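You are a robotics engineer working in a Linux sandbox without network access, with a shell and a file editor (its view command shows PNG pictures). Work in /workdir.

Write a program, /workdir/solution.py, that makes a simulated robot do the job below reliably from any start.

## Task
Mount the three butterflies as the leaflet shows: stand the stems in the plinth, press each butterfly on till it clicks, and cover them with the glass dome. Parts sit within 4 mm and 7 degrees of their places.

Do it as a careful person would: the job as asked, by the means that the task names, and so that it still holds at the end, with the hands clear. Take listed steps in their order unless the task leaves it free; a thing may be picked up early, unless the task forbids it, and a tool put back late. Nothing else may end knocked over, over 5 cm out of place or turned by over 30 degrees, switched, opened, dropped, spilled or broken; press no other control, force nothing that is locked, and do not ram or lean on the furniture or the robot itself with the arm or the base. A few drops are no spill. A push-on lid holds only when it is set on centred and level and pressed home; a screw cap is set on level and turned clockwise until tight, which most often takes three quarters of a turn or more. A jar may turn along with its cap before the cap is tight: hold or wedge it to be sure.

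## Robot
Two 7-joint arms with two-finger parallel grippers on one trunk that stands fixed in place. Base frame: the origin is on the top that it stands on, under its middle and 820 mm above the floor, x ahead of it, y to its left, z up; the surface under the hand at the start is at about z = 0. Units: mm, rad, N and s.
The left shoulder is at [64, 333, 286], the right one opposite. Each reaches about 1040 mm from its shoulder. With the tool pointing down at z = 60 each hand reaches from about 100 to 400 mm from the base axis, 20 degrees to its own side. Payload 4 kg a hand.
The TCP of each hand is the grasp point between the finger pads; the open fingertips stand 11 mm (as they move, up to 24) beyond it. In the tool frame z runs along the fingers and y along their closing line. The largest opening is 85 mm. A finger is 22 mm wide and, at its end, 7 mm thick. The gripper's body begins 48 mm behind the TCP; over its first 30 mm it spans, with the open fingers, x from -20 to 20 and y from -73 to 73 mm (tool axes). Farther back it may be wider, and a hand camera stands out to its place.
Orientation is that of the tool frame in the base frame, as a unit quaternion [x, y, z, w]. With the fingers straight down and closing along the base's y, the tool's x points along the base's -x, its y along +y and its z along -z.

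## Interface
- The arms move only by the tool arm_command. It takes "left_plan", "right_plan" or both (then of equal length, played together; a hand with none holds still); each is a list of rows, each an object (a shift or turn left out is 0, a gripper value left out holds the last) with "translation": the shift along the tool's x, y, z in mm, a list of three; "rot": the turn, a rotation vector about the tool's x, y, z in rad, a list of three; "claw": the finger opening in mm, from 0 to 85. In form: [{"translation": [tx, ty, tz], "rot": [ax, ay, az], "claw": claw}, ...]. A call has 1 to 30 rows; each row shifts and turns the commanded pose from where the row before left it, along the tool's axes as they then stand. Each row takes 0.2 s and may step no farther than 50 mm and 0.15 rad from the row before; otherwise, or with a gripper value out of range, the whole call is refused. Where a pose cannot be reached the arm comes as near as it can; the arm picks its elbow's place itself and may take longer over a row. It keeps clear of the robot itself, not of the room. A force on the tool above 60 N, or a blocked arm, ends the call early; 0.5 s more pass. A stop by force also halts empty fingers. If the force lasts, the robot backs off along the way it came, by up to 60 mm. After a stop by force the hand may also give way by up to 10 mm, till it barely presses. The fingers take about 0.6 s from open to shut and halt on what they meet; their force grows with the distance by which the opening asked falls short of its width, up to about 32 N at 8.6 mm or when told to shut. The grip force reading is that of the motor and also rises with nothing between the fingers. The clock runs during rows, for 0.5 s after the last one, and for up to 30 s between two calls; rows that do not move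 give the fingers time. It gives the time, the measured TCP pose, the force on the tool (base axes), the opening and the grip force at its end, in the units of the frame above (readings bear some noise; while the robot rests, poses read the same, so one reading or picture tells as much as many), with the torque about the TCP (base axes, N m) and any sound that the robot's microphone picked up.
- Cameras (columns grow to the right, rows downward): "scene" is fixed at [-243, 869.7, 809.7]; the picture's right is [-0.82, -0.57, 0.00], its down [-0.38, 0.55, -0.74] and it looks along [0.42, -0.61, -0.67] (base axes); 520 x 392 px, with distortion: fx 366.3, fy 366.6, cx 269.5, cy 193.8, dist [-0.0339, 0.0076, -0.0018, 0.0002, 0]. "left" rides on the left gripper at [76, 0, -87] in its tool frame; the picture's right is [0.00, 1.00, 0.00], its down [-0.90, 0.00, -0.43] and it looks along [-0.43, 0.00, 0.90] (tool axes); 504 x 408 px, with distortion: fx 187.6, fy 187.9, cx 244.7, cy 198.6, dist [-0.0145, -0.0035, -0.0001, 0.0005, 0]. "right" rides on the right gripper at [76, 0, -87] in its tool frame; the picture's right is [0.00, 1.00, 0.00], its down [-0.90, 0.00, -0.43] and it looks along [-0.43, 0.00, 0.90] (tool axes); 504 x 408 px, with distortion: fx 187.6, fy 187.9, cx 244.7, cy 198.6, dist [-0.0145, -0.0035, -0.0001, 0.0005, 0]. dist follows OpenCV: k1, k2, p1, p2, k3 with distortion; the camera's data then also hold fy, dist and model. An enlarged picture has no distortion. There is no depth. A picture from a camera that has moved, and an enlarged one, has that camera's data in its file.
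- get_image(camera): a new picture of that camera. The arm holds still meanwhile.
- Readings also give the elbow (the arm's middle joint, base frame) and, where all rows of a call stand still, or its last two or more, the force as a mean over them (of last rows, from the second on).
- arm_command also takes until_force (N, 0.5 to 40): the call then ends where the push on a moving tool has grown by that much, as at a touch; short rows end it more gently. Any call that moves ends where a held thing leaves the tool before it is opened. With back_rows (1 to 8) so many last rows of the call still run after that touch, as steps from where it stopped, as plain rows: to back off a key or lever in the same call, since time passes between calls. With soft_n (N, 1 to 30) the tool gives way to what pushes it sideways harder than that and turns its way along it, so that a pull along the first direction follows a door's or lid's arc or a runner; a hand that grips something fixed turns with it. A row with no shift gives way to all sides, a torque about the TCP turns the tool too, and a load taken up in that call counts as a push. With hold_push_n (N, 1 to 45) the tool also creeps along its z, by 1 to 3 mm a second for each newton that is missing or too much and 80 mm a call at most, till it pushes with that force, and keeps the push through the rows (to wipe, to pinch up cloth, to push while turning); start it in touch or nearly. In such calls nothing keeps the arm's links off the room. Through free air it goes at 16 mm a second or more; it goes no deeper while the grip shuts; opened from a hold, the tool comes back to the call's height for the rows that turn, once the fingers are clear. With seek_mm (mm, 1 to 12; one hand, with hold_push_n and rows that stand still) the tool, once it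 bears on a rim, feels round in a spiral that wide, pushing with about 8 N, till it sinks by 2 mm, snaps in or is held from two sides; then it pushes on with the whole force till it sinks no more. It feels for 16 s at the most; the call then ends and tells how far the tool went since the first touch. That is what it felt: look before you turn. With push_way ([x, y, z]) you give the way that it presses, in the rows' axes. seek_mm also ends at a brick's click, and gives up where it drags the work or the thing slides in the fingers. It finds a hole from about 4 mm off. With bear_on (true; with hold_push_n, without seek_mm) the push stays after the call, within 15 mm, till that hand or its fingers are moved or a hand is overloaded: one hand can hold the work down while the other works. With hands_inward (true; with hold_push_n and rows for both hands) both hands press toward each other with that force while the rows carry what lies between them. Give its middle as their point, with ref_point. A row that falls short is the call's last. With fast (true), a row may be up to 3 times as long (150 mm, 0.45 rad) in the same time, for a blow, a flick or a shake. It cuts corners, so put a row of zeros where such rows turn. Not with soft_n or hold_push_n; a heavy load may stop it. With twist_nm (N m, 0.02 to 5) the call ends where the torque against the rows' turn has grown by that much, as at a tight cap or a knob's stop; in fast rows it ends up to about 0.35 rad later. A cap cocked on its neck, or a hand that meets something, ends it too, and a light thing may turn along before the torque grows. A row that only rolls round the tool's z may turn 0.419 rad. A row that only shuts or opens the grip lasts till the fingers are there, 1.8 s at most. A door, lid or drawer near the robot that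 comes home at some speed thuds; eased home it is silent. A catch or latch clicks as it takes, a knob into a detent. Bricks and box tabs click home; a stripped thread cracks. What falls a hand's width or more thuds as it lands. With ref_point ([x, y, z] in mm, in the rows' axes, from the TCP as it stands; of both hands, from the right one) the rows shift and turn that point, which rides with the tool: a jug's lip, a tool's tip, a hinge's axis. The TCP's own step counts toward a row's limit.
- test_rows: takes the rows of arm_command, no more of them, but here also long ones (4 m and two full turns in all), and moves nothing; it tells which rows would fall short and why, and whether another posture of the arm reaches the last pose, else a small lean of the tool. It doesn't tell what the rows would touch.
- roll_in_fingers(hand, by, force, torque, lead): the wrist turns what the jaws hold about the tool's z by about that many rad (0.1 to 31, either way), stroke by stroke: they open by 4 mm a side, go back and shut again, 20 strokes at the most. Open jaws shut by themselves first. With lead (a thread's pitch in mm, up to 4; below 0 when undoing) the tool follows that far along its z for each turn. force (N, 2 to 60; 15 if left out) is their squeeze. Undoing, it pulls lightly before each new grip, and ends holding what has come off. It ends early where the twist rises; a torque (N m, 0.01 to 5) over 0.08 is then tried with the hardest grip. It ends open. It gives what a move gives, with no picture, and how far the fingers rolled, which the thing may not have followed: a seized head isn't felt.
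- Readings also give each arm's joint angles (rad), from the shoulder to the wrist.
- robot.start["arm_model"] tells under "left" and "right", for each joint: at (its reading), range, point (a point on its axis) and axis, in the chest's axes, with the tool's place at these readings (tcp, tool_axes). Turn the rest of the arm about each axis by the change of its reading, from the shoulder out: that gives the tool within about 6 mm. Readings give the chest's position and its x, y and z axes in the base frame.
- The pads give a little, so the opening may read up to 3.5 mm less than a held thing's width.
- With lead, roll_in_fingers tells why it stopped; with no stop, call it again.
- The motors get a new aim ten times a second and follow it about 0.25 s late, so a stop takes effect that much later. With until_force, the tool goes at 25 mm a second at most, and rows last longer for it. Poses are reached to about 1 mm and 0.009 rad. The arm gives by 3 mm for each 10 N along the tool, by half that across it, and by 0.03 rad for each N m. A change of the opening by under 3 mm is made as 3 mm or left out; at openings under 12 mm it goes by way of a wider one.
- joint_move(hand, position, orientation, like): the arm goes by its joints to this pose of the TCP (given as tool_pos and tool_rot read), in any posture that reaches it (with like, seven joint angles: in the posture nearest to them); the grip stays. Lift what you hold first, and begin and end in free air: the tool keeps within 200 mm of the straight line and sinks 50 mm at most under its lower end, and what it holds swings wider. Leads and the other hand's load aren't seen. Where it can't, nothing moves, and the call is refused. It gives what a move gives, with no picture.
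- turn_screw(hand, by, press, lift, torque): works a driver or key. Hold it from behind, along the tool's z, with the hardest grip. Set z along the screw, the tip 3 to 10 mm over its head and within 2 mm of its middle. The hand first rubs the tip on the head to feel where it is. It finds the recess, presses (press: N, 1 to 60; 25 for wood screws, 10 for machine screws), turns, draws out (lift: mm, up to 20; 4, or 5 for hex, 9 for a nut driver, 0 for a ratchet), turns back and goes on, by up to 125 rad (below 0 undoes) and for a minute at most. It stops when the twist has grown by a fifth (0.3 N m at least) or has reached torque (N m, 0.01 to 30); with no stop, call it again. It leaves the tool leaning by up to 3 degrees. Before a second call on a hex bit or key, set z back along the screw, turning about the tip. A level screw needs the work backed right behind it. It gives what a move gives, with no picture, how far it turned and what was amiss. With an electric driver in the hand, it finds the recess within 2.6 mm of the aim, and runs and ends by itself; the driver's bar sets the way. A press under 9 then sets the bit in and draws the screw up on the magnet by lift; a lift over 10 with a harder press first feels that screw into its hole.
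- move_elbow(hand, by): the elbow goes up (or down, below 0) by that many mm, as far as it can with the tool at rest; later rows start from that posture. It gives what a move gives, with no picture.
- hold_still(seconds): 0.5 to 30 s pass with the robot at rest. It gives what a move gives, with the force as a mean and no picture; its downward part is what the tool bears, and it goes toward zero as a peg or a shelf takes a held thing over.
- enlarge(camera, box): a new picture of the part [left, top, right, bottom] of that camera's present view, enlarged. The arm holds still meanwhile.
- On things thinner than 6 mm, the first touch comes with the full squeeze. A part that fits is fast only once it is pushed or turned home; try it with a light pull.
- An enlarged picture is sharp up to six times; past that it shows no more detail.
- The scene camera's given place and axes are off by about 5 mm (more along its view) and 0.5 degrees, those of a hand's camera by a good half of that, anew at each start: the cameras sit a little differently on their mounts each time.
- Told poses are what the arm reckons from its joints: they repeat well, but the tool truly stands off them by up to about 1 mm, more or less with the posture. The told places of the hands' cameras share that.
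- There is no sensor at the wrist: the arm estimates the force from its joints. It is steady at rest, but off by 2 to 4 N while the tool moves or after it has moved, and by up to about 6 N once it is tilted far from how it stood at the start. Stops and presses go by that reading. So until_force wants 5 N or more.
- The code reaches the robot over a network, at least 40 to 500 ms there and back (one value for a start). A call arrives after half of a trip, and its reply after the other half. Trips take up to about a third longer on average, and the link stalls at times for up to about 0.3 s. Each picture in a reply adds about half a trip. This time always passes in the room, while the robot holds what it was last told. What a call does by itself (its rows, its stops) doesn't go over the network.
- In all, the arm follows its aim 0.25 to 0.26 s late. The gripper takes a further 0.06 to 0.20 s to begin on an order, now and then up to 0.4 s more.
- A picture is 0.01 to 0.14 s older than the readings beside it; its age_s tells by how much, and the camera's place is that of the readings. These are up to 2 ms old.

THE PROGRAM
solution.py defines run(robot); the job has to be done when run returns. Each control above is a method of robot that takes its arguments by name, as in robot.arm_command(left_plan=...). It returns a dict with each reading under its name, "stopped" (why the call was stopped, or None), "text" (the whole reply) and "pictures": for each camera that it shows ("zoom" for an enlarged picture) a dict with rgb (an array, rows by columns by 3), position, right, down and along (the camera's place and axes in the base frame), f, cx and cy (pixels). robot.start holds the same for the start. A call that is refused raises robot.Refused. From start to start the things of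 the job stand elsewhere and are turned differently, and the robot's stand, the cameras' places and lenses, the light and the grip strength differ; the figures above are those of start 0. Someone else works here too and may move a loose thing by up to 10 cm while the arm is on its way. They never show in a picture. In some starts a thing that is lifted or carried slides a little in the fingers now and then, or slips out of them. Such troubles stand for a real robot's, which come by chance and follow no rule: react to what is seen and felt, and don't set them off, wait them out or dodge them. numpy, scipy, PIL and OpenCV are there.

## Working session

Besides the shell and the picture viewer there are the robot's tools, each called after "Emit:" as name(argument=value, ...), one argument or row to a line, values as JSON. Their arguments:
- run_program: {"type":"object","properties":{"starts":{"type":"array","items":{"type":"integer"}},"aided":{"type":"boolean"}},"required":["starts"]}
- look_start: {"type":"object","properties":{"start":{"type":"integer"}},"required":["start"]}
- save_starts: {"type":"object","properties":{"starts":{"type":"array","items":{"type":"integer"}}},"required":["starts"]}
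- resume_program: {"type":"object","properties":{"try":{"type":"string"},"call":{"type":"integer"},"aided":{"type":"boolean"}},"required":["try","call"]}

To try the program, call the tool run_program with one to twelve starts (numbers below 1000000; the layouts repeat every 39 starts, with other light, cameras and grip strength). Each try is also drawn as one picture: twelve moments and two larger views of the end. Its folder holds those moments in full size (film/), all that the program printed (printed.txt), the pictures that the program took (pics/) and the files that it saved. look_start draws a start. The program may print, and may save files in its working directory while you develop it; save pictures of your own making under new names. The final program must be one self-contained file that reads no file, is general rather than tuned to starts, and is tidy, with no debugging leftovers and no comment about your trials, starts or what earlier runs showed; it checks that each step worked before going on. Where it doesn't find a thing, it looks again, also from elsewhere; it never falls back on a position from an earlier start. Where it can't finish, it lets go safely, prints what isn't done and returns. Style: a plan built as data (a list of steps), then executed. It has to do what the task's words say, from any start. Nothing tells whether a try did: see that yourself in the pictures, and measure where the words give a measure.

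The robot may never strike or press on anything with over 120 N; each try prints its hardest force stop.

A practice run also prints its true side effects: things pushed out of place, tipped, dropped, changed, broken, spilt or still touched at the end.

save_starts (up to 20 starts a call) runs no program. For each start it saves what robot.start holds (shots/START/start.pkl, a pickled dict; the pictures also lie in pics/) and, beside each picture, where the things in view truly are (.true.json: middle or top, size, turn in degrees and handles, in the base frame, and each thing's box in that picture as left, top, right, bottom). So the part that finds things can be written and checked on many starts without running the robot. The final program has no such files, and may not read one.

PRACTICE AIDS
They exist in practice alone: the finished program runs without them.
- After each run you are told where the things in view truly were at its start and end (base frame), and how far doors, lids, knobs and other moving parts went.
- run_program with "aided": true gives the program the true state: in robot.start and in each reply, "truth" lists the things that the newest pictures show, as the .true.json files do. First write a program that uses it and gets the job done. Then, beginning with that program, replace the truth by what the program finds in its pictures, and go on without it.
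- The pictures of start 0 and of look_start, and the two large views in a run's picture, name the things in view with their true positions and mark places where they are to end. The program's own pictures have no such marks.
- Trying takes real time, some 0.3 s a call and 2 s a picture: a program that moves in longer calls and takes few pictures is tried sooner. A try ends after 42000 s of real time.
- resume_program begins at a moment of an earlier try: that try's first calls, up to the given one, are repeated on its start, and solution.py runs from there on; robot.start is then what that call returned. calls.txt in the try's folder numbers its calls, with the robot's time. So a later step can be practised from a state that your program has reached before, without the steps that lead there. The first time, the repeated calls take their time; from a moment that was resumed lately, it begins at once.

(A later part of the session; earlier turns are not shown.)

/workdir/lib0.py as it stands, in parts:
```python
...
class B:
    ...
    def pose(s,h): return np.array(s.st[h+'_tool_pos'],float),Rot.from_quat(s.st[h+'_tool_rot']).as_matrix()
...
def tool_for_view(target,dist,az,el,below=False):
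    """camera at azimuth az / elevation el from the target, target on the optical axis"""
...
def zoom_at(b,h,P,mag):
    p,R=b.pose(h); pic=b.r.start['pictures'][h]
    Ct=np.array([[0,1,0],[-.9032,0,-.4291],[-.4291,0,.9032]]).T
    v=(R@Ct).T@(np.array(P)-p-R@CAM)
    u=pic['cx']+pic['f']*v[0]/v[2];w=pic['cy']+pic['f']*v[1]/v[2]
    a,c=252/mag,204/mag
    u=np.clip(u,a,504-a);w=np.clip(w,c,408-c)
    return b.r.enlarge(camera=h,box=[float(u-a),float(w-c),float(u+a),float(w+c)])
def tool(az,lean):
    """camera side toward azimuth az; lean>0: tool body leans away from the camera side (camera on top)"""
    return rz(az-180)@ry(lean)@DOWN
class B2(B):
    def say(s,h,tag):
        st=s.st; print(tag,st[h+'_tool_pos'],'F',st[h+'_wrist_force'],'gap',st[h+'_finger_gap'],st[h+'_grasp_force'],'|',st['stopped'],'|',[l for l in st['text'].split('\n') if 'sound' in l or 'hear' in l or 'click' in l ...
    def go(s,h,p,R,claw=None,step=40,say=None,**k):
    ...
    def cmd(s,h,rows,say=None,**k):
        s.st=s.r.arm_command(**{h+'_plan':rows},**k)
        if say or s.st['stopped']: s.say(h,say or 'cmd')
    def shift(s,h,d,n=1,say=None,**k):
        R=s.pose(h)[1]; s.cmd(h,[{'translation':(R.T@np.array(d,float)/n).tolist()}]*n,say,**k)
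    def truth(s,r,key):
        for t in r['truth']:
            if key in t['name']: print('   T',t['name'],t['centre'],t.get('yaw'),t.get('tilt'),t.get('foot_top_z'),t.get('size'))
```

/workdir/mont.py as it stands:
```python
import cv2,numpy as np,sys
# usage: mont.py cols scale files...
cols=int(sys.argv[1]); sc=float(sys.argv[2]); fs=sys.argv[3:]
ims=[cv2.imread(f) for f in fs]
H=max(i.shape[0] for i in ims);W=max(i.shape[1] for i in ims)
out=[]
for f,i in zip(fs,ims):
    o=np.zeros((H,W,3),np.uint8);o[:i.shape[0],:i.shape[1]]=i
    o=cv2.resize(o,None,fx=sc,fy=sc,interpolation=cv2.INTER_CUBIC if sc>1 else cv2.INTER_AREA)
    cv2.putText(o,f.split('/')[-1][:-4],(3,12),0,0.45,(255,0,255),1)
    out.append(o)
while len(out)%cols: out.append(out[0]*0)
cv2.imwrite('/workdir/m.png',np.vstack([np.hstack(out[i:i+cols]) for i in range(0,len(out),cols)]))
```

Emit:
run_program(
  starts=[26],
  aided=true,
)

```text
start 26: the program ran to its end; ended at 70 s after 54 calls; force stops 0; side effects: none; picture: runs/008_start26/film.png
truly, at the start (base frame, mm): long brass stem middle [315.0, -203.0, 65.0], turned -90.0 degrees; medium brass stem middle [239.0, -203.0, 50.0], turned -90.0 degrees; short brass stem middle [277.0, -203.0, 35.0], turned -90.0 degrees; glass dome middle [307.0, -76.0, 98.0], turned -120.0 degrees; blue enamel butterfly middle [213.0, -421.0, 38.0], turned -90.0 degrees; orange enamel butterfly middle [297.0, -421.0, 38.0], turned -90.0 degrees; yellow enamel butterfly middle [255.0, -421.0, 38.0], turned -90.0 degrees; nail lamp plug middle [618.0, -150.0, 260.0], turned -90.0 degrees; wax warmer plug middle [618.0, 50.0, 260.0], turned -90.0 degrees; perfume bottle middle [539.0, -533.0, 515.0], turned -92.0 degrees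; make-up lamp switch middle [618.0, -240.0, 375.0], turned to 50.0 degrees (shut 0.0, open 50.0); perfume bottle middle [543.0, -467.0, 517.0], turned -98.0 degrees; battery charger plug middle [618.0, -505.0, 260.0], turned -90.0 degrees; oil diffuser plug middle [618.0, -640.0, 260.0], turned -90.0 degrees; curling wand plug middle [618.0, -440.0, 260.0], turned -90.0 degrees; ring box middle [550.0, -371.0, 497.0], turned -88.0 degrees
truly, at the end (base frame, mm): long brass stem middle [293.0, -306.0, 67.0], turned -91.0 degrees; medium brass stem middle [264.0, -288.0, 52.0], turned -90.0 degrees; short brass stem middle [264.0, -324.0, 37.0], turned -90.0 degrees; glass dome middle [307.0, -76.0, 98.0], turned -120.0 degrees; blue enamel butterfly middle [213.0, -421.0, 38.0], turned -90.0 degrees; orange enamel butterfly middle [297.0, -421.0, 38.0], turned -90.0 degrees; yellow enamel butterfly middle [255.0, -421.0, 38.0], turned -90.0 degrees; display plinth middle [275.0, -306.0, 21.0], turned -90.0 degrees; rechargeable cell middle [340.0, -531.0, 8.0], turned -70.0 degrees; curling wand middle [240.0, -630.0, 18.0], turned -90.0 degrees; butterfly parts board middle [275.0, -250.0, 13.0], turned -90.0 degrees; nail lamp button middle [505.0, -275.0, 109.0], slid to -0.0 (shut 0.0, open 3.0); curling wand cord middle [500.0, -447.0, 49.0]; toothbrush charger middle [510.0, -400.0, 17.0], turned -90.0 degrees; battery charger middle [478.0, -540.0, 14.0], turned -90.0 degrees; nail lamp middle [485.0, -220.0, 53.0], turned -90.0 degrees
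truly, parts that move: make-up lamp switch turns from 0 (shut) to 50 (open) degrees: 50 at the start, 50 to 50 on the way, 50 at the end; curling wand switch turns from 0 (shut) to 50 (open) degrees: -0 at the start, -0 to -0 on the way, -0 at the end; nail lamp button slides from 0 (shut) to 3 (open) mm: -0 at the start, -0 to -0 on the way, -0 at the end; wax heat dial turns from 0 (shut) to 140 (open) degrees: 0 at the start, 0 to 0 on the way, 0 at the end
, -0.1, -1.2] gap 5.9 36.5 | None | [] ["left joints allow a turn about the tool's z of"]
   T medium brass stem [264.0, -288.0, 77.0] -90.0 0 [39.0, 114.0] [13.0, 13.0, 75.0]
down [263.8, -287.9, 88.3] F [0.3, 0.6, 1.4] gap 5.9 35.7 | stopped in row 16 (left hand): the force on the tool changed by as much as was asked; the commanded pose now lies on the row's line, as far along as the tool got | [] ["left joints allow a turn about the tool's z of", 'stopped in row 16 (left hand)']
   T medium brass stem [264.0, -288.0, 52.0] -90.0 0 [14.0, 89.0] [13.0, 13.0, 75.0]
open [263.8, -287.9, 88.2] F [0.3, 0.4, 0.9] gap 24.9 0.1 | None | [] ['left_mean force', 'right_mean force', "left joints allow a turn about the tool's z of"]
   T medium brass stem [264.0, -288.0, 52.0] -90.0 0 [14.0, 89.0] [13.0, 13.0, 75.0]
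pre [315.1, -203.3, 147.3] F [0.4, -0.2, 0.1] gap 29.9 0.1 | None | [] ["left joints allow a turn about the tool's z of"]
at [314.4, -202.5, 116.7] F [-0.4, -0.1, -0.1] gap 29.9 0.0 | None | [] ["left joints allow a turn about the tool's z of"]
shut [314.3, -202.6, 116.7] F [-0.3, 0.2, -0.2] gap 5.9 36.1 | None | [] ['left_mean force', 'right_mean force', "left joints allow a turn about the tool's z of"]
lift [314.3, -202.7, 142.0] F [-1.1, 0.2, -1.1] gap 5.9 36.0 | None | [] ["left joints allow a turn about the tool's z of"]
hover [295.7, -306.2, 143.2] F [-0.7, 0.8, -1.1] gap 5.9 36.3 | None | [] ["left joints allow a turn about the tool's z of"]
hover [296.4, -305.0, 143.8] F [-1.7, 0.5, -1.1] gap 5.9 36.2 | None | [] ["left joints allow a turn about the tool's z of"]
   T long brass stem [297.0, -305.0, 92.0] -91.0 0 [39.0, 144.0] [13.0, 13.0, 105.0]
down [296.2, -306.2, 118.9] F [1.2, 1.4, 0.9] gap 5.9 35.9 | stopped in row 16 (left hand): the force on the tool changed by as much as was asked; the commanded pose now lies on the row's line, as far along as the tool got | [] ["left joints allow a turn about the tool's z of", 'stopped in row 16 (left hand)']
   T long brass stem [297.0, -306.0, 67.0] -91.0 0 [14.0, 119.0] [13.0, 13.0, 105.0]
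open [296.2, -306.1, 118.8] F [1.5, 1.4, 0.1] gap 24.9 0.0 | None | [] ['left_mean force', 'right_mean force', "left joints allow a turn about the tool's z of"]
   T long brass stem [293.0, -306.0, 67.0] -91.0 4 [14.0, 119.0] [13.0, 13.0, 105.0]
   T display plinth [275.0, -306.0, 21.0] -90.0 0 [8.0, 34.0] [128.0, 128.0, 26.0]
   T butterfly parts board [275.0, -250.0, 13.0] -90.0 0 [0.0, 26.0] [400.0, 190.0, 26.0]
```

```bash
cd /workdir; cut -c1-170 runs/008_start26/printed.txt | head -50; cd runs/008_start26/pics; python3 /workdir/mont.py 4 0.8 $(ls *zoom.png | sed -n '1,4p;9,13p')
```

```text
obs [275.3, -418.6, 151.5] F [2.9, 0.6, -0.3] gap 85.1 0.0 | None | [] ["right joints allow a turn about the tool's z of"]
pre [277.1, -202.1, 89.2] F [1.0, 0.3, 0.8] gap 30.4 0.0 | None | [] ["left joints allow a turn about the tool's z of"]
at [277.2, -203.4, 59.2] F [0.1, 0.8, -0.1] gap 30.4 0.1 | None | [] ["left joints allow a turn about the tool's z of"]
shut [276.6, -202.4, 58.8] F [0.5, 1.3, 0.4] gap 13.2 37.5 | None | [] ['left_mean force', 'right_mean force', "left joints allow a turn about the tool's z of"]
lift [277.0, -202.9, 84.1] F [-0.7, 0.1, -2.0] gap 13.2 37.9 | None | [] ["left joints allow a turn about the tool's z of"]
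hover [264.8, -323.9, 86.8] F [0.0, 0.8, -1.4] gap 13.2 37.7 | None | [] ["left joints allow a turn about the tool's z of"]
hover [264.2, -324.2, 84.8] F [0.1, 0.9, -0.8] gap 13.2 38.2 | None | [] ["left joints allow a turn about the tool's z of"]
   T short brass stem [264.0, -324.0, 60.0] -90.0 1 [38.0, 83.0] [13.0, 13.0, 45.0]
down [264.2, -324.4, 60.8] F [-1.2, -0.3, 1.0] gap 12.8 37.4 | stopped in row 16 (left hand): the force on the tool changed by as much as was asked; the commanded pose no
t: 22.1
left_tool_pos: [264.2, -324.4, 60.8]
left_tool_rot: [0.004, 1.0, 0.001, -0.003]
left_wrist_force: [-1.2, -0.3, 1.0]
left_wrist_torque: [0.07, -0.23, 0.18]
left_finger_gap: 12.8
left_grasp_force: 37.4
left_joint angles: [1.189, 1.169, -0.262, 0.689, 0.244, 1.307, 1.789]
left_elbow: [209.1, -27.0, 452.0]
right_tool_pos: [275.4, -418.5, 151.9]
right_tool_rot: [0.678, -0.673, -0.211, -0.207]
right_wrist_force: [3.4, 0.5, -0.4]
right_wrist_torque: [-0.1, 0.45, 0.27]
right_finger_gap: 85.1
right_grasp_force: 0.1
right_joint angles: [-0.454, 0.452, 0.569, 2.162, -0.557, 1.222, -0.157]
right_elbow: [224.9, -418.0, 663.0]
left joints allow a turn about the tool's z of: [1.396, -5.236]
chest position: [0.1, -0.0, 285.9]
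chest axes: [[1.0, 0.0, 0.0], [0.0, 1.0, 0.0], [0.0, 0.0, 1.0]]
head pan, tilt: [-0.387, 1.058]
stopped in row 16 (left hand): the force on the tool changed by as much as was asked; the commanded pose now lies on the row's line, as far along as the tool got
   T short brass stem [264.0, -324.0, 37.0] -90.0 1 [14.0, 59.0] [13.0, 13.0, 45.0]
open [264.2, -324.4, 60.7] F [-1.1, -0.6, 0.2] gap 25.5 0.1 | None | [] ['left_mean force', 'right_mean force', "left joints allow a turn about the tool's z of"]
   T short brass stem [264.0, -324.0, 37.0] -90.0 1 [14.0, 59.0] [13.0, 13.0, 45.0]
pre [240.4, -202.7, 118.3] F [-0.2, 0.3, -0.1] gap 30.4 0.1 | None | [] ["left joints allow a turn about the tool's z of"]
at [238.4, -203.1, 86.4] F [-0.4, 1.4, -0.6] gap 30.4 0.1 | None | [] ["left joints allow a turn about the tool's z of"]
shut [238.4, -203.1, 86.3] F [-0.5, 1.4, -0.7] gap 5.9 35.9 | None | [] ['left_mean force', 'right_mean force', "left joints allow a turn about the tool's z of"]
lift [238.6, -203.0, 111.4] F [0.4, 0.4, -1.5] gap 5.9 36.3 | None | [] ["left joints allow a turn about the tool's z of"]
hover [265.2, -288.7, 113.4] F [0.4, 0.5, -0.2] gap 5.9 35.9 | None | [] ["left joints allow a turn about the tool's z of"]
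hover [263.6, -287.8, 113.9] F [0.4, -0.1, -1.2] gap 5.9 36.5 | None | [] ["left joints allow a turn about the tool's z of"]
   T medium brass stem [264.0, -288.0, 77.0] -90.0 0 [39.0, 114.0] [13.0, 13.0, 75.0]
down [263.8, -287.9, 88.3] F [0.3, 0.6, 1.4] gap 5.9 35.7 | stopped in row 16 (left hand): the force on the tool changed by as much as was asked; the commanded pose now l
   T medium brass stem [264.0, -288.0, 52.0] -90.0 0 [14.0, 89.0] [13.0, 13.0, 75.0]
open [263.8, -287.9, 88.2] F [0.3, 0.4, 0.9] gap 24.9 0.1 | None | [] ['left_mean force', 'right_mean force', "left joints allow a turn about the tool's z of"]
   T medium brass stem [264.0, -288.0, 52.0] -90.0 0 [14.0, 89.0] [13.0, 13.0, 75.0]
pre [315.1, -203.3, 147.3] F [0.4, -0.2, 0.1] gap 29.9 0.1 | None | [] ["left joints allow a turn about the tool's z of"]
at [314.4, -202.5, 116.7] F [-0.4, -0.1, -0.1] gap 29.9 0.0 | None | [] ["left joints allow a turn about the tool's z of"]
shut [314.3, -202.6, 116.7] F [-0.3, 0.2, -0.2] gap 5.9 36.1 | None | [] ['left_mean force', 'right_mean force', "left joints allow a turn about the tool's z of"]
lift [314.3, -202.7, 142.0] F [-1.1, 0.2, -1.1] gap 5.9 36.0 | None | [] ["left joints allow a turn about the tool's z of"]
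hover [295.7, -306.2, 143.2] F [-0.7, 0.8, -1.1] gap 5.9 36.3 | None | [] ["left joints allow a turn about the tool's z of"]
```

View /workdir/m.png

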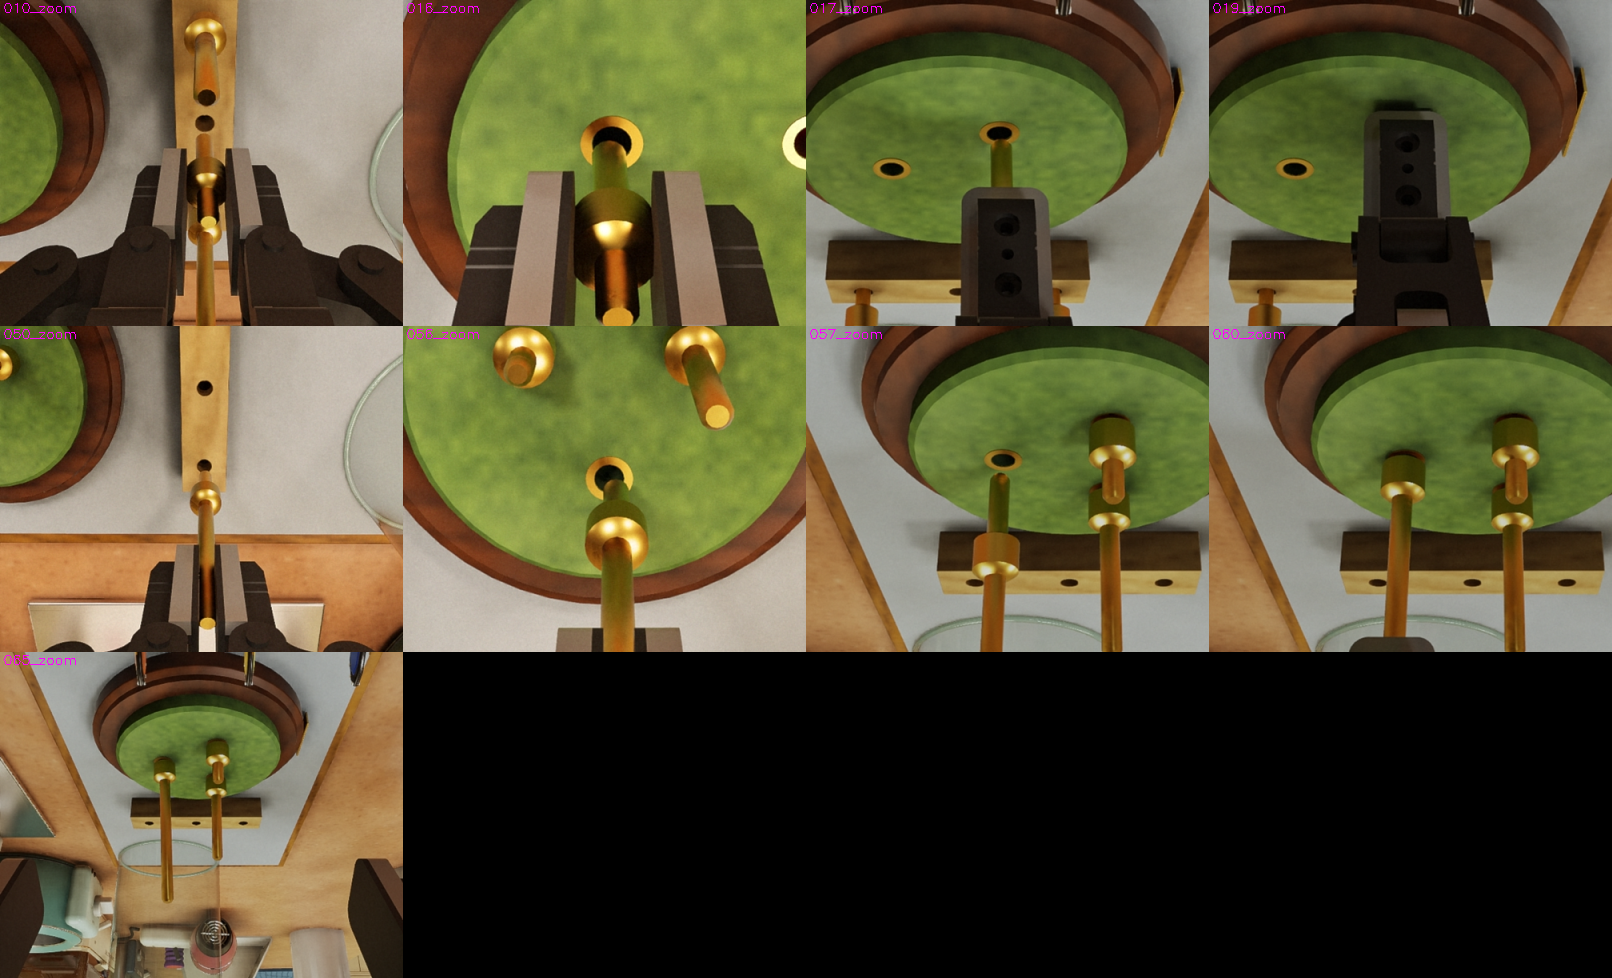

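```bash
cd /workdir; sed -i 's/, \[k for k in st if k not in s.r.start\])/)/; s/,st\[.stopped.\],.|.,\[l for/,(st["stopped"] or "")[:70],"|",[l for/' lib0.py; cat lib0.py > solution.py; cat >> solution.py <<'E'
def run(robot):
    b=B2(robot); h='left'
    b.go('right',[275,-560,300],b.pose('right')[1])
    R=tool(270,30)
    b.go(h,[275,-330,260],R,claw=30,say='up')
    p0,R0=b.pose(h); c=np.zeros(3)
    for d in [[0,0,0],[0,0,0],[1,0,0],[1,0,0],[1,0,0],[-1,0,0],[-1,0,0],[-1,0,0],[0,.5,0],[0,.5,0],[0,.5,0],[0,-.5,0],[0,-.5,0],[0,0,-20],[0,0,0],[0,0,20],[0,0,0],[20,0,0],[0,0,0],[-20,0,0],[0,0,0]]:
        b.cmd(h,[{'translation':(R.T@np.array(d,float)).tolist()}]); c+=d
        p,Rm=b.pose(h); print(d,np.round(p-p0-c,1),np.round(Rot.from_matrix(Rm@R.T).as_rotvec(),3))
    for name,x,top in [('blue',213,[289.7,-306,119]),('orange',297,[264,-288,89])]:
        G=np.array([x,-421,19.5]); P=G-R[:,2]*24.5
        b.go(h,P+[0,0,180],R,claw=28)
        b.go(h,P-R[:,2]*45,R,say='pre'); zoom_at(b,h,G,4)
        b.go(h,P,R,step=15,say='at')
        b.cmd(h,[{'claw':0}],say='shut')
        b.shift(h,[0,0,20],3,say='lift')
        r=zoom_at(b,h,G+[0,0,30],4); b.truth(r,name)
        b.shift(h,[0,0,140],4)
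        H=np.array(top)+[0,0,3.5+4]-R[:,2]*24.5
        b.go(h,[H[0],H[1],b.pose(h)[0][2]],R)
        b.go(h,H,R,say='hover')
        r=zoom_at(b,h,top,6); b.truth(r,name); b.truth(r,'stem')
        b.shift(h,[0,0,-20],10,say='down',until_force=6)
        r=zoom_at(b,h,top,6); b.truth(r,name); b.truth(r,'stem')
        for i in range(6):
            b.shift(h,[0,0,-2],1,say='press')
            if b.st[h+'_wrist_force'][2]>30: break
        print(b.st['text'].split('\n')[-3:])
        r=zoom_at(b,h,top,6); b.truth(r,name); b.truth(r,'stem')
        b.shift(h,[0,0,b.st[h+'_wrist_force'][2]*.25],1,say='ease')
        b.cmd(h,[{'claw':28}],say='open')
        b.shift(h,-R[:,2]*70,3)
        r=zoom_at(b,h,top,3); b.truth(r,name); b.truth(r,'stem')
        b.shift(h,[0,0,50],2)
E
```

```text
(no output)
```

Emit:
resume_program(
  try="runs/008_start26",
  call=54,
  aided=true,
)

```text
start 26: the program crashed; ended at 98 s after 25 calls; force stops 0; side effects: none; picture: runs/009_start26/film.png
truly, at the start (base frame, mm): long brass stem middle [315.0, -203.0, 65.0], turned -90.0 degrees; medium brass stem middle [239.0, -203.0, 50.0], turned -90.0 degrees; short brass stem middle [277.0, -203.0, 35.0], turned -90.0 degrees; glass dome middle [307.0, -76.0, 98.0], turned -120.0 degrees; blue enamel butterfly middle [213.0, -421.0, 38.0], turned -90.0 degrees; orange enamel butterfly middle [297.0, -421.0, 38.0], turned -90.0 degrees; yellow enamel butterfly middle [255.0, -421.0, 38.0], turned -90.0 degrees; nail lamp plug middle [618.0, -150.0, 260.0], turned -90.0 degrees; wax warmer plug middle [618.0, 50.0, 260.0], turned -90.0 degrees; perfume bottle middle [539.0, -533.0, 515.0], turned -92.0 degrees; make-up lamp switch middle [618.0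, -240.0, 375.0], turned to 50.0 degrees (shut 0.0, open 50.0); perfume bottle middle [543.0, -467.0, 517.0], turned -98.0 degrees; battery charger plug middle [618.0, -505.0, 260.0], turned -90.0 degrees; oil diffuser plug middle [618.0, -640.0, 260.0], turned -90.0 degrees; curling wand plug middle [618.0, -440.0, 260.0], turned -90.0 degrees; ring box middle [550.0, -371.0, 497.0], turned -88.0 degrees
truly, at the end (base frame, mm): long brass stem middle [293.0, -306.0, 67.0], turned -91.0 degrees; medium brass stem middle [264.0, -288.0, 52.0], turned -90.0 degrees; short brass stem middle [264.0, -324.0, 37.0], turned -90.0 degrees; glass dome middle [307.0, -76.0, 98.0], turned -120.0 degrees; blue enamel butterfly middle [213.0, -421.0, 38.0], turned -90.0 degrees; orange enamel butterfly middle [297.0, -421.0, 38.0], turned -90.0 degrees; yellow enamel butterfly middle [255.0, -421.0, 38.0], turned -90.0 degrees; display plinth middle [275.0, -306.0, 21.0], turned -90.0 degrees; curling wand switch middle [235.0, -530.0, 44.0], turned to -0.0 degrees (shut 0.0, open 50.0); butterfly parts board middle [275.0, -250.0, 13.0], turned -90.0 degrees; rechargeable cell middle [340.0, -531.0, 8.0], turned -70.0 degrees; curling wand middle [240.0, -630.0, 18.0], turned -90.0 degrees; curling wand cord middle [500.0, -447.0, 49.0]; sprung minus contact middle [465.0, -540.0, 24.0], slid to -0.0 (shut 0.0, open 4.0); toothbrush charger middle [510.0, -400.0, 17.0], turned -90.0 degrees; battery charger middle [478.0, -540.0, 14.0], turned -90.0 degrees
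truly, parts that move: make-up lamp switch turns from 0 (shut) to 50 (open) degrees: 50 at the start, 50 to 50 on the way, 50 at the end; curling wand switch turns from 0 (shut) to 50 (open) degrees: -0 at the start, -0 to -0 on the way, -0 at the end; nail lamp button slides from 0 (shut) to 3 (open) mm: -0 at the start, -0 to -0 on the way, -0 at the end; wax heat dial turns from 0 (shut) to 140 (open) degrees: 0 at the start, 0 to 0 on the way, 0 at the end; lavender oil bottle pump slides from 0 (shut) to 14 (open) mm: -0 at the start, -0 to -0 on the way, -0 at the end; oil diffuser lid turns from 0 (shut) to 100 (open) degrees: -0 at the start, -0 to -0 on the way, -0 at the end; sprung minus contact slides from 0 (shut) to 4 (open) mm: -0 at the start, -0 to -0 on the way, -0 at the end
up [274.5, -329.6, 259.9] F [0.9, -0.3, -0.1] gap 29.9 0.0 |  | []
[0, 0, 0] [ 0.1 -0.2 -0.1] [-0.001 -0.005 -0.002]
[0, 0, 0] [ 0.2 -0.2  0. ] [-0.001 -0.005 -0.002]
[1, 0, 0] [ 0.4 -0.5 -0.1] [-0.001 -0.005 -0.002]
[1, 0, 0] [ 0.5  0.1 -0.4] [-0.003 -0.006  0.   ]
[1, 0, 0] [ 0.4 -0.2 -0.2] [-0.003 -0.006  0.   ]
[-1, 0, 0] [ 0.3  0.1 -0.6] [-0.001 -0.005 -0.002]
[-1, 0, 0] [ 0.2 -0.5 -0.2] [-0.001 -0.005 -0.002]
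[-1, 0, 0] [ 0.  -0.1 -0.6] [-0.001 -0.005 -0.002]
[0, 0.5, 0] [ 0.1 -0.6 -0.5] [-0.001 -0.005 -0.002]
[0, 0.5, 0] [ 0.6 -0.3 -0.7] [-0.003 -0.006  0.   ]
[0, 0.5, 0] [ 0.6 -0.8 -0.5] [-0.001 -0.005 -0.002]
[0, -0.5, 0] [ 0.6 -0.3 -0.6] [-0.001 -0.005 -0.002]
[0, -0.5, 0] [ 0.3 -0.6 -0.4] [-0.001 -0.005 -0.002]
[0, 0, -20] [0.  0.  0.2] [-0.001 -0.005 -0.002]
[0, 0, 0] [ 0.1  0.  -0.1] [-0.001 -0.005 -0.002]
[0, 0, 20] [-0.1 -0.4  0.3] [-0.001 -0.005 -0.002]
[0, 0, 0] [ 0.  -0.4  0.3] [-0.001 -0.005 -0.002]
[20, 0, 0] [-0.4 -1.1 -0.6] [-0.001 -0.005 -0.002]
[0, 0, 0] [ 0.1 -0.8 -0.1] [-0.001 -0.005 -0.002]
[-20, 0, 0] [-0.2 -0.2  0.6] [-0.001 -0.005 -0.002]
[0, 0, 0] [ 0.1 -0.2  0.2] [-0.001 -0.005 -0.002]
pre [212.0, -386.0, 79.5] F [0.0, 1.3, -1.1] gap 26.8 0.0 |  | []
Traceback (most recent call last):
  File "solution.py", line 106, in run
    b.go(h,P-R[:,2]*45,R,say='pre'); zoom_at(b,h,G,4)
                                     ~~~~~~~^^^^^^^^^
  File "solution.py", line 61, in zoom_at
    p,R=b.pose(h); pic=b.r.start['pictures'][h]
                       ~~~~~~~~~~~~~~~~~~~~~^^^
KeyError: 'left'
```

```bash
cd /workdir; python3 - <<'E'
import re
for f in ['lib0.py','solution.py']:
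    s=open(f).read()
    s=s.replace("pic=b.r.start['pictures'][h]","pic=b.r.start['pictures'].get(h,{'cx':250,'cy':200,'f':188})")
    s=re.sub(r"    for d in \[\[0,0,0\].*?\n.*?\n.*?\n","    print('arm_model' in robot.start)\n",s)
    open(f,'w').write(s)
E
```

```text
(no output)
```

Emit:
resume_program(
  try="runs/008_start26",
  call=54,
  aided=true,
)

```text
start 26: the program ran to its end; ended at 133 s after 52 calls; force stops 1, the hardest at 60 N; side effects: none; picture: runs/010_start26/film.png
truly, at the start (base frame, mm): long brass stem middle [315.0, -203.0, 65.0], turned -90.0 degrees; medium brass stem middle [239.0, -203.0, 50.0], turned -90.0 degrees; short brass stem middle [277.0, -203.0, 35.0], turned -90.0 degrees; glass dome middle [307.0, -76.0, 98.0], turned -120.0 degrees; blue enamel butterfly middle [213.0, -421.0, 38.0], turned -90.0 degrees; orange enamel butterfly middle [297.0, -421.0, 38.0], turned -90.0 degrees; yellow enamel butterfly middle [255.0, -421.0, 38.0], turned -90.0 degrees; nail lamp plug middle [618.0, -150.0, 260.0], turned -90.0 degrees; wax warmer plug middle [618.0, 50.0, 260.0], turned -90.0 degrees; perfume bottle middle [539.0, -533.0, 515.0], turned -92.0 degrees; make-up lamp switch middle [618.0, -240.0, 375.0], turned to 50.0 degrees (shut 0.0, open 50.0); perfume bottle middle [543.0, -467.0, 517.0], turned -98.0 degrees; battery charger plug middle [618.0, -505.0, 260.0], turned -90.0 degrees; oil diffuser plug middle [618.0, -640.0, 260.0], turned -90.0 degrees; curling wand plug middle [618.0, -440.0, 260.0], turned -90.0 degrees; ring box middle [550.0, -371.0, 497.0], turned -88.0 degrees
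truly, at the end (base frame, mm): long brass stem middle [316.0, -309.0, 66.0], turned -90.0 degrees; medium brass stem middle [285.0, -293.0, 52.0], turned -110.0 degrees; short brass stem middle [280.0, -327.0, 37.0], turned -97.0 degrees; glass dome middle [307.0, -76.0, 98.0], turned -120.0 degrees; blue enamel butterfly middle [319.0, -305.0, 131.0], turned -80.0 degrees; orange enamel butterfly middle [298.0, -421.0, 38.0], turned -90.0 degrees; yellow enamel butterfly middle [256.0, -422.0, 38.0], turned -90.0 degrees; display plinth middle [292.0, -310.0, 21.0], turned -95.0 degrees; butterfly parts board middle [276.0, -250.0, 13.0], turned -90.0 degrees; curling wand switch middle [235.0, -530.0, 44.0], turned to -0.0 degrees (shut 0.0, open 50.0); nail lamp button middle [505.0, -275.0, 109.0], slid to -0.0 (shut 0.0, open 3.0); curling wand middle [240.0, -630.0, 18.0], turned -90.0 degrees; nail lamp middle [485.0, -220.0, 53.0], turned -90.0 degrees; rechargeable cell middle [340.0, -531.0, 8.0], turned -70.0 degrees; wax heat dial middle [387.0, -10.0, 40.0], turned to 0.0 degrees (shut 0.0, open 140.0); oil diffuser lid middle [490.0, -700.0, 108.0], turned to -0.0 degrees (shut 0.0, open 100.0)
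truly, parts that move: make-up lamp switch turns from 0 (shut) to 50 (open) degrees: 50 at the start, 50 to 50 on the way, 50 at the end; nail lamp button slides from 0 (shut) to 3 (open) mm: -0 at the start, -0 to -0 on the way, -0 at the end; sprung minus contact slides from 0 (shut) to 4 (open) mm: -0 at the start, -0 to -0 on the way, -0 at the end; oil diffuser lid turns from 0 (shut) to 100 (open) degrees: -0 at the start, -0 to -0 on the way, -0 at the end; wax heat dial turns from 0 (shut) to 140 (open) degrees: 0 at the start, 0 to 0 on the way, 0 at the end; curling wand switch turns from 0 (shut) to 50 (open) degrees: -0 at the start, -0 to -0 on the way, -0 at the end
ut [318.1, -435.5, 108.0] F [1.1, 0.7, 0.0] gap 0.0 27.4 |  | []
lift [318.1, -435.3, 127.8] F [0.3, 1.6, -0.4] gap 0.0 27.0 |  | []
   T orange enamel butterfly [298.0, -421.0, 38.0] -90.0 0 [16.0, 60.0] [46.0, 12.0, 44.0]
hover [263.0, -275.6, 119.3] F [0.0, 0.5, -1.3] gap 0.0 28.1 |  | []
   T orange enamel butterfly [298.0, -421.0, 38.0] -90.0 0 [16.0, 60.0] [46.0, 12.0, 44.0]
   T long brass stem [300.0, -307.0, 67.0] -85.0 4 [13.0, 120.0] [13.0, 13.0, 105.0]
   T medium brass stem [268.0, -293.0, 52.0] -91.0 4 [14.0, 90.0] [13.0, 13.0, 75.0]
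   T short brass stem [266.0, -328.0, 37.0] -92.0 0 [14.0, 59.0] [13.0, 13.0, 45.0]
down [263.3, -275.9, 105.8] F [0.5, 0.4, -0.2] gap 0.0 27.5 | stopped in row 10 (left hand): the force on the tool changed by as muc | []
   T orange enamel butterfly [298.0, -421.0, 38.0] -90.0 0 [16.0, 60.0] [46.0, 12.0, 44.0]
   T long brass stem [300.0, -307.0, 66.0] -85.0 4 [13.0, 120.0] [13.0, 13.0, 105.0]
   T medium brass stem [268.0, -293.0, 52.0] -91.0 5 [13.0, 90.0] [13.0, 13.0, 75.0]
   T short brass stem [266.0, -328.0, 37.0] -92.0 0 [14.0, 59.0] [13.0, 13.0, 45.0]
press [262.5, -275.5, 103.7] F [0.6, 1.1, -0.1] gap 0.0 27.5 |  | []
press [262.4, -275.4, 102.1] F [0.3, 1.3, 0.3] gap 0.0 27.7 |  | []
press [262.2, -276.3, 100.3] F [-2.2, 1.7, 1.7] gap 0.0 27.4 |  | []
press [262.6, -275.0, 98.6] F [-1.1, 1.5, 1.9] gap 0.0 27.0 |  | []
press [262.7, -275.7, 97.0] F [-2.0, 1.6, 2.6] gap 0.0 28.0 |  | []
press [262.6, -275.5, 94.5] F [-0.8, 0.3, 1.6] gap 0.0 27.2 |  | []
['chest axes: [[1.0, 0.0, 0.0], [0.0, 1.0, 0.0], [0.0, 0.0, 1.0]]', 'head pan, tilt: [-0.387, 1.058]', 'stops so far: 2, the hardest at 60 N']
   T orange enamel butterfly [298.0, -421.0, 38.0] -90.0 0 [16.0, 60.0] [46.0, 12.0, 44.0]
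   T long brass stem [301.0, -307.0, 66.0] -86.0 4 [13.0, 120.0] [13.0, 13.0, 105.0]
   T medium brass stem [270.0, -293.0, 52.0] -106.0 6 [13.0, 90.0] [13.0, 13.0, 75.0]
   T short brass stem [267.0, -328.0, 37.0] -92.0 0 [14.0, 59.0] [13.0, 13.0, 45.0]
ease [262.6, -275.4, 94.5] F [-0.3, 0.6, 1.2] gap 0.0 27.5 |  | []
open [262.6, -275.3, 94.3] F [0.8, 0.6, -0.1] gap 27.9 0.1 |  | []
   T orange enamel butterfly [298.0, -421.0, 38.0] -90.0 0 [16.0, 60.0] [46.0, 12.0, 44.0]
   T long brass stem [316.0, -309.0, 66.0] -90.0 5 [13.0, 120.0] [13.0, 13.0, 105.0]
   T medium brass stem [285.0, -293.0, 52.0] -110.0 6 [13.0, 90.0] [13.0, 13.0, 75.0]
   T short brass stem [280.0, -327.0, 37.0] -97.0 0 [14.0, 59.0] [13.0, 13.0, 45.0]
```

```bash
cd /workdir; d=$(ls -d runs/* | tail -1); cut -c1-170 $d/printed.txt | grep -v "short b" | head -40; cd $d/pics; python3 /workdir/mont.py 4 0.8 $(ls *zoom.png | tail -12)
```

```text
up [274.4, -330.9, 259.5] F [0.2, 0.1, -0.3] gap 29.9 0.1 |  | []
True
pre [211.6, -385.3, 78.3] F [0.5, 0.3, 0.4] gap 26.8 0.1 |  | []
at [213.2, -409.0, 41.7] F [2.1, 1.5, 1.4] gap 26.8 0.0 |  | []
shut [212.9, -408.5, 40.5] F [0.1, 1.9, -0.3] gap 12.3 37.9 |  | []
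lift [213.2, -408.9, 61.7] F [-0.3, 1.2, -1.3] gap 12.3 37.9 |  | []
   T blue enamel butterfly [213.0, -422.0, 59.0] -90.0 1 [37.0, 81.0] [46.0, 12.0, 44.0]
hover [288.1, -294.0, 148.9] F [0.3, -0.4, -0.9] gap 12.3 37.7 |  | []
   T blue enamel butterfly [289.0, -306.0, 147.0] -90.0 1 [125.0, 169.0] [46.0, 12.0, 44.0]
   T long brass stem [294.0, -306.0, 67.0] -90.0 4 [14.0, 119.0] [13.0, 13.0, 105.0]
   T medium brass stem [265.0, -288.0, 52.0] -90.0 0 [14.0, 89.0] [13.0, 13.0, 75.0]
down [289.2, -293.8, 142.9] F [0.4, 1.0, 0.5] gap 12.3 38.1 | stopped in row 6 (left hand): the force on the tool changed by as much | []
   T blue enamel butterfly [289.0, -307.0, 141.0] -90.0 1 [119.0, 163.0] [46.0, 12.0, 44.0]
   T long brass stem [294.0, -307.0, 67.0] -90.0 4 [14.0, 119.0] [13.0, 13.0, 105.0]
   T medium brass stem [265.0, -288.0, 52.0] -90.0 0 [14.0, 89.0] [13.0, 13.0, 75.0]
press [289.0, -294.1, 142.8] F [0.6, 1.9, 3.7] gap 12.3 37.7 |  | []
press [288.8, -294.3, 142.8] F [0.2, 2.2, 6.0] gap 12.3 37.9 |  | []
press [289.0, -294.8, 142.7] F [-0.2, 1.8, 7.6] gap 12.3 37.2 |  | []
press [289.0, -295.7, 142.7] F [-0.6, 2.1, 9.7] gap 12.3 37.5 |  | []
press [289.4, -296.1, 142.6] F [-0.6, 1.6, 11.4] gap 12.3 38.1 |  | []
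press [289.2, -296.8, 142.6] F [-0.3, 1.4, 12.3] gap 12.3 37.9 |  | []
['chest position: [0.1, -0.0, 285.9]', 'chest axes: [[1.0, 0.0, 0.0001], [0.0, 1.0, -0.0001], [-0.0001, 0.0001, 1.0]]', 'head pan, tilt: [-0.387, 1.058]']
   T blue enamel butterfly [290.0, -310.0, 141.0] -90.0 2 [118.0, 163.0] [46.0, 12.0, 44.0]
   T long brass stem [294.0, -308.0, 66.0] -90.0 4 [13.0, 119.0] [13.0, 13.0, 105.0]
   T medium brass stem [265.0, -288.0, 51.0] -90.0 0 [14.0, 89.0] [13.0, 13.0, 75.0]
ease [289.3, -295.8, 142.7] F [0.2, 1.7, 9.8] gap 12.3 37.7 |  | []
open [289.3, -295.6, 142.7] F [0.2, 1.1, -0.2] gap 28.4 0.0 |  | []
   T blue enamel butterfly [298.0, -313.0, 132.0] -81.0 4 [109.0, 156.0] [46.0, 12.0, 44.0]
   T long brass stem [297.0, -309.0, 67.0] -91.0 4 [14.0, 119.0] [13.0, 13.0, 105.0]
   T medium brass stem [265.0, -288.0, 52.0] -90.0 0 [14.0, 89.0] [13.0, 13.0, 75.0]
pre [297.5, -390.3, 107.4] F [0.8, 0.9, 1.7] gap 28.4 0.0 | stopped in row 4 (left hand): the force on the tool passed its limit a | ['heard: snap']
at [317.3, -431.6, 97.8] F [-0.2, -0.1, -4.7] gap 28.4 0.1 | stopped in row 5 (left hand): the arm was blocked (hand on something o | []
shut [318.1, -435.5, 108.0] F [1.1, 0.7, 0.0] gap 0.0 27.4 |  | []
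lift [318.1, -435.3, 127.8] F [0.3, 1.6, -0.4] gap 0.0 27.0 |  | []
   T orange enamel butterfly [298.0, -421.0, 38.0] -90.0 0 [16.0, 60.0] [46.0, 12.0, 44.0]
hover [263.0, -275.6, 119.3] F [0.0, 0.5, -1.3] gap 0.0 28.1 |  | []
   T orange enamel butterfly [298.0, -421.0, 38.0] -90.0 0 [16.0, 60.0] [46.0, 12.0, 44.0]
   T long brass stem [300.0, -307.0, 67.0] -85.0 4 [13.0, 120.0] [13.0, 13.0, 105.0]
   T medium brass stem [268.0, -293.0, 52.0] -91.0 4 [14.0, 90.0] [13.0, 13.0, 75.0]
down [263.3, -275.9, 105.8] F [0.5, 0.4, -0.2] gap 0.0 27.5 | stopped in row 10 (left hand): the force on the tool changed by as muc | []
```

View /workdir/m.png

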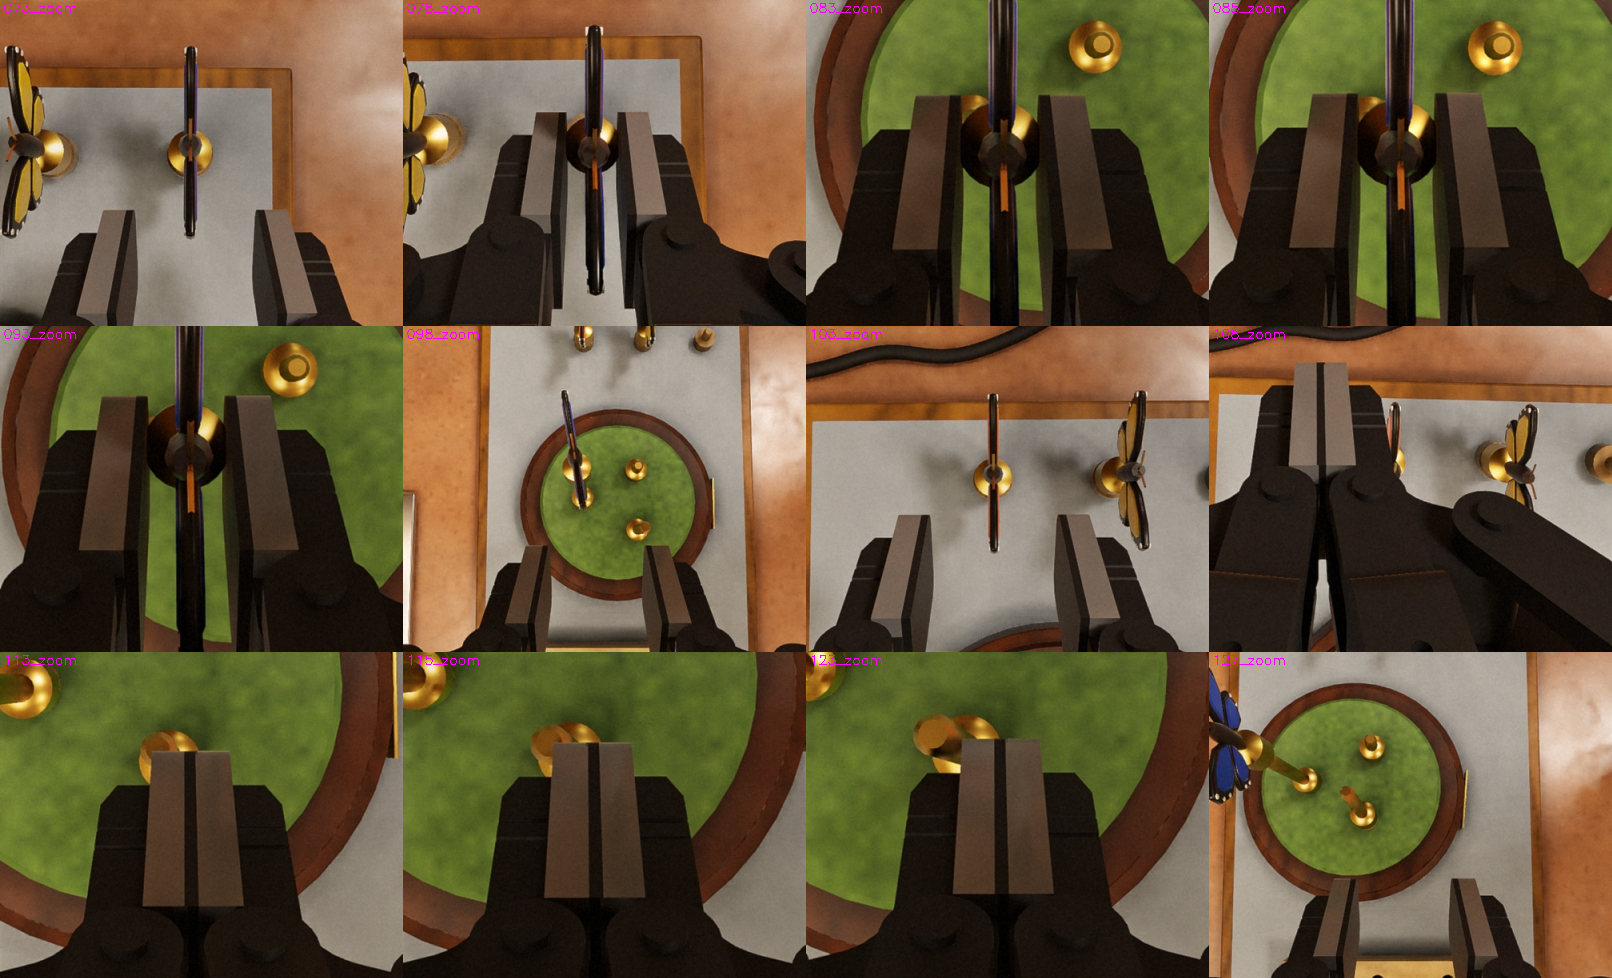

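```bash
cd /workdir; sed -i "s/if 'sound' in l or 'hear' in l or 'click' in l/if 'sound' in l or 'hear' in l or 'click' in l or 'push' in l/" lib0.py; cat lib0.py > solution.py; cat >> solution.py <<'E'
def run(robot):
    b=B2(robot); h='left'
    p,Ro=tool_for_view([270,-300,90],300,-50,55,True)
    b.go('right',[275,-560,300],b.pose('right')[1])
    R=tool(270,20)
    b.go(h,[275,-330,260],R,claw=30,say='up')
    for name,x,top in [('orange',297,[264.3,-287.8,89])]:
        G=np.array([x,-421,16+15.]); P=G-R[:,2]*24.5
        b.go(h,P+[0,0,180],R,claw=24)
        b.go(h,P-R[:,2]*45,R,say='pre')
        b.go(h,P,R,step=15,say='at')
        b.cmd(h,[{'claw':0}],say='shut')
        b.shift(h,[0,0,20],3,say='lift')
        r=zoom_at(b,h,G+[0,0,30],4); b.truth(r,name)
        b.shift(h,[0,0,140],4)
        H=np.array(top)+[0,0,15+4]-R[:,2]*24.5
        b.go(h,[H[0],H[1],b.pose(h)[0][2]],R)
        b.go(h,H,R,say='hover')
        Rv=tool(-50,0); Pv=np.array(top)+[154*.64,-154*.77,93]
        b.go('right',[Pv[0],Pv[1],300],Rv); b.go('right',Pv,Rv,say='obs')
        r=zoom_at(b,'right',np.array(top)+[0,0,15],5); b.truth(r,name); b.truth(r,'medium')
        robot.get_image(camera='right')
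        b.shift(h,[0,0,-20],10,say='down',until_force=6)
        r=zoom_at(b,'right',np.array(top)+[0,0,15],5); b.truth(r,name); b.truth(r,'medium')
        for F in [4,8,12,16,20,26,32,40]:
            b.cmd(h,[{}]*5,say='press%d'%F,hold_push_n=F,push_way=(R.T@[0,0,-1]).tolist())
            if 'heard' in b.st['text']: break
        print(b.st['text'].split('\n')[-4:], [k for k in b.st if 'joint' not in k])
        r=zoom_at(b,'right',np.array(top)+[0,0,15],5); b.truth(r,name); b.truth(r,'medium')
        b.cmd(h,[{}]*3,say='rest')
        b.cmd(h,[{'claw':24}],say='open')
        b.shift(h,-R[:,2]*70,3)
        r=zoom_at(b,'right',np.array(top)+[0,0,15],5); b.truth(r,name); b.truth(r,'medium')
    b.go(h,[275,-300,330],R);b.go(h,[330,100,330],tool(180,0))
    h='right'; R=tool(270,0); K=np.array([307,-76,175.])
    b.go(h,[Pv[0],Pv[1],300],Rv); b.go(h,K+[0,-130,70],R); zoom_at(b,h,K,5); robot.get_image(camera=h)
    b.go(h,K+[0,0,70],R); zoom_at(b,h,K,4)
    b.go(h,K+[0,0,5],R,say='knob');b.cmd(h,[{'claw':0}],say='shut'); b.cmd(h,[{}]*3,say='rest'); zoom_at(b,h,K,3)
    b.shift(h,[0,0,20],3,say='lift');b.cmd(h,[{}]*3,say='rest')
    b.shift(h,[0,0,150],5)
    b.go(h,[275,-306,350],R,say='over'); r=robot.get_image(camera=h); b.truth(r,'dome')
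    b.go(h,[275,-306,220],R,step=15,say='near'); r=zoom_at(b,h,[275,-306,40],2.5); b.truth(r,'dome')
    b.shift(h,[0,0,-35],12,say='down',until_force=8)
    b.cmd(h,[{'claw':60}],say='open');b.shift(h,[0,0,80],3)
    r=robot.get_image(camera=h); b.truth(r,'dome');b.truth(r,'stem');b.truth(r,'orange');b.truth(r,'plinth')
E
```

```text
(no output)
```

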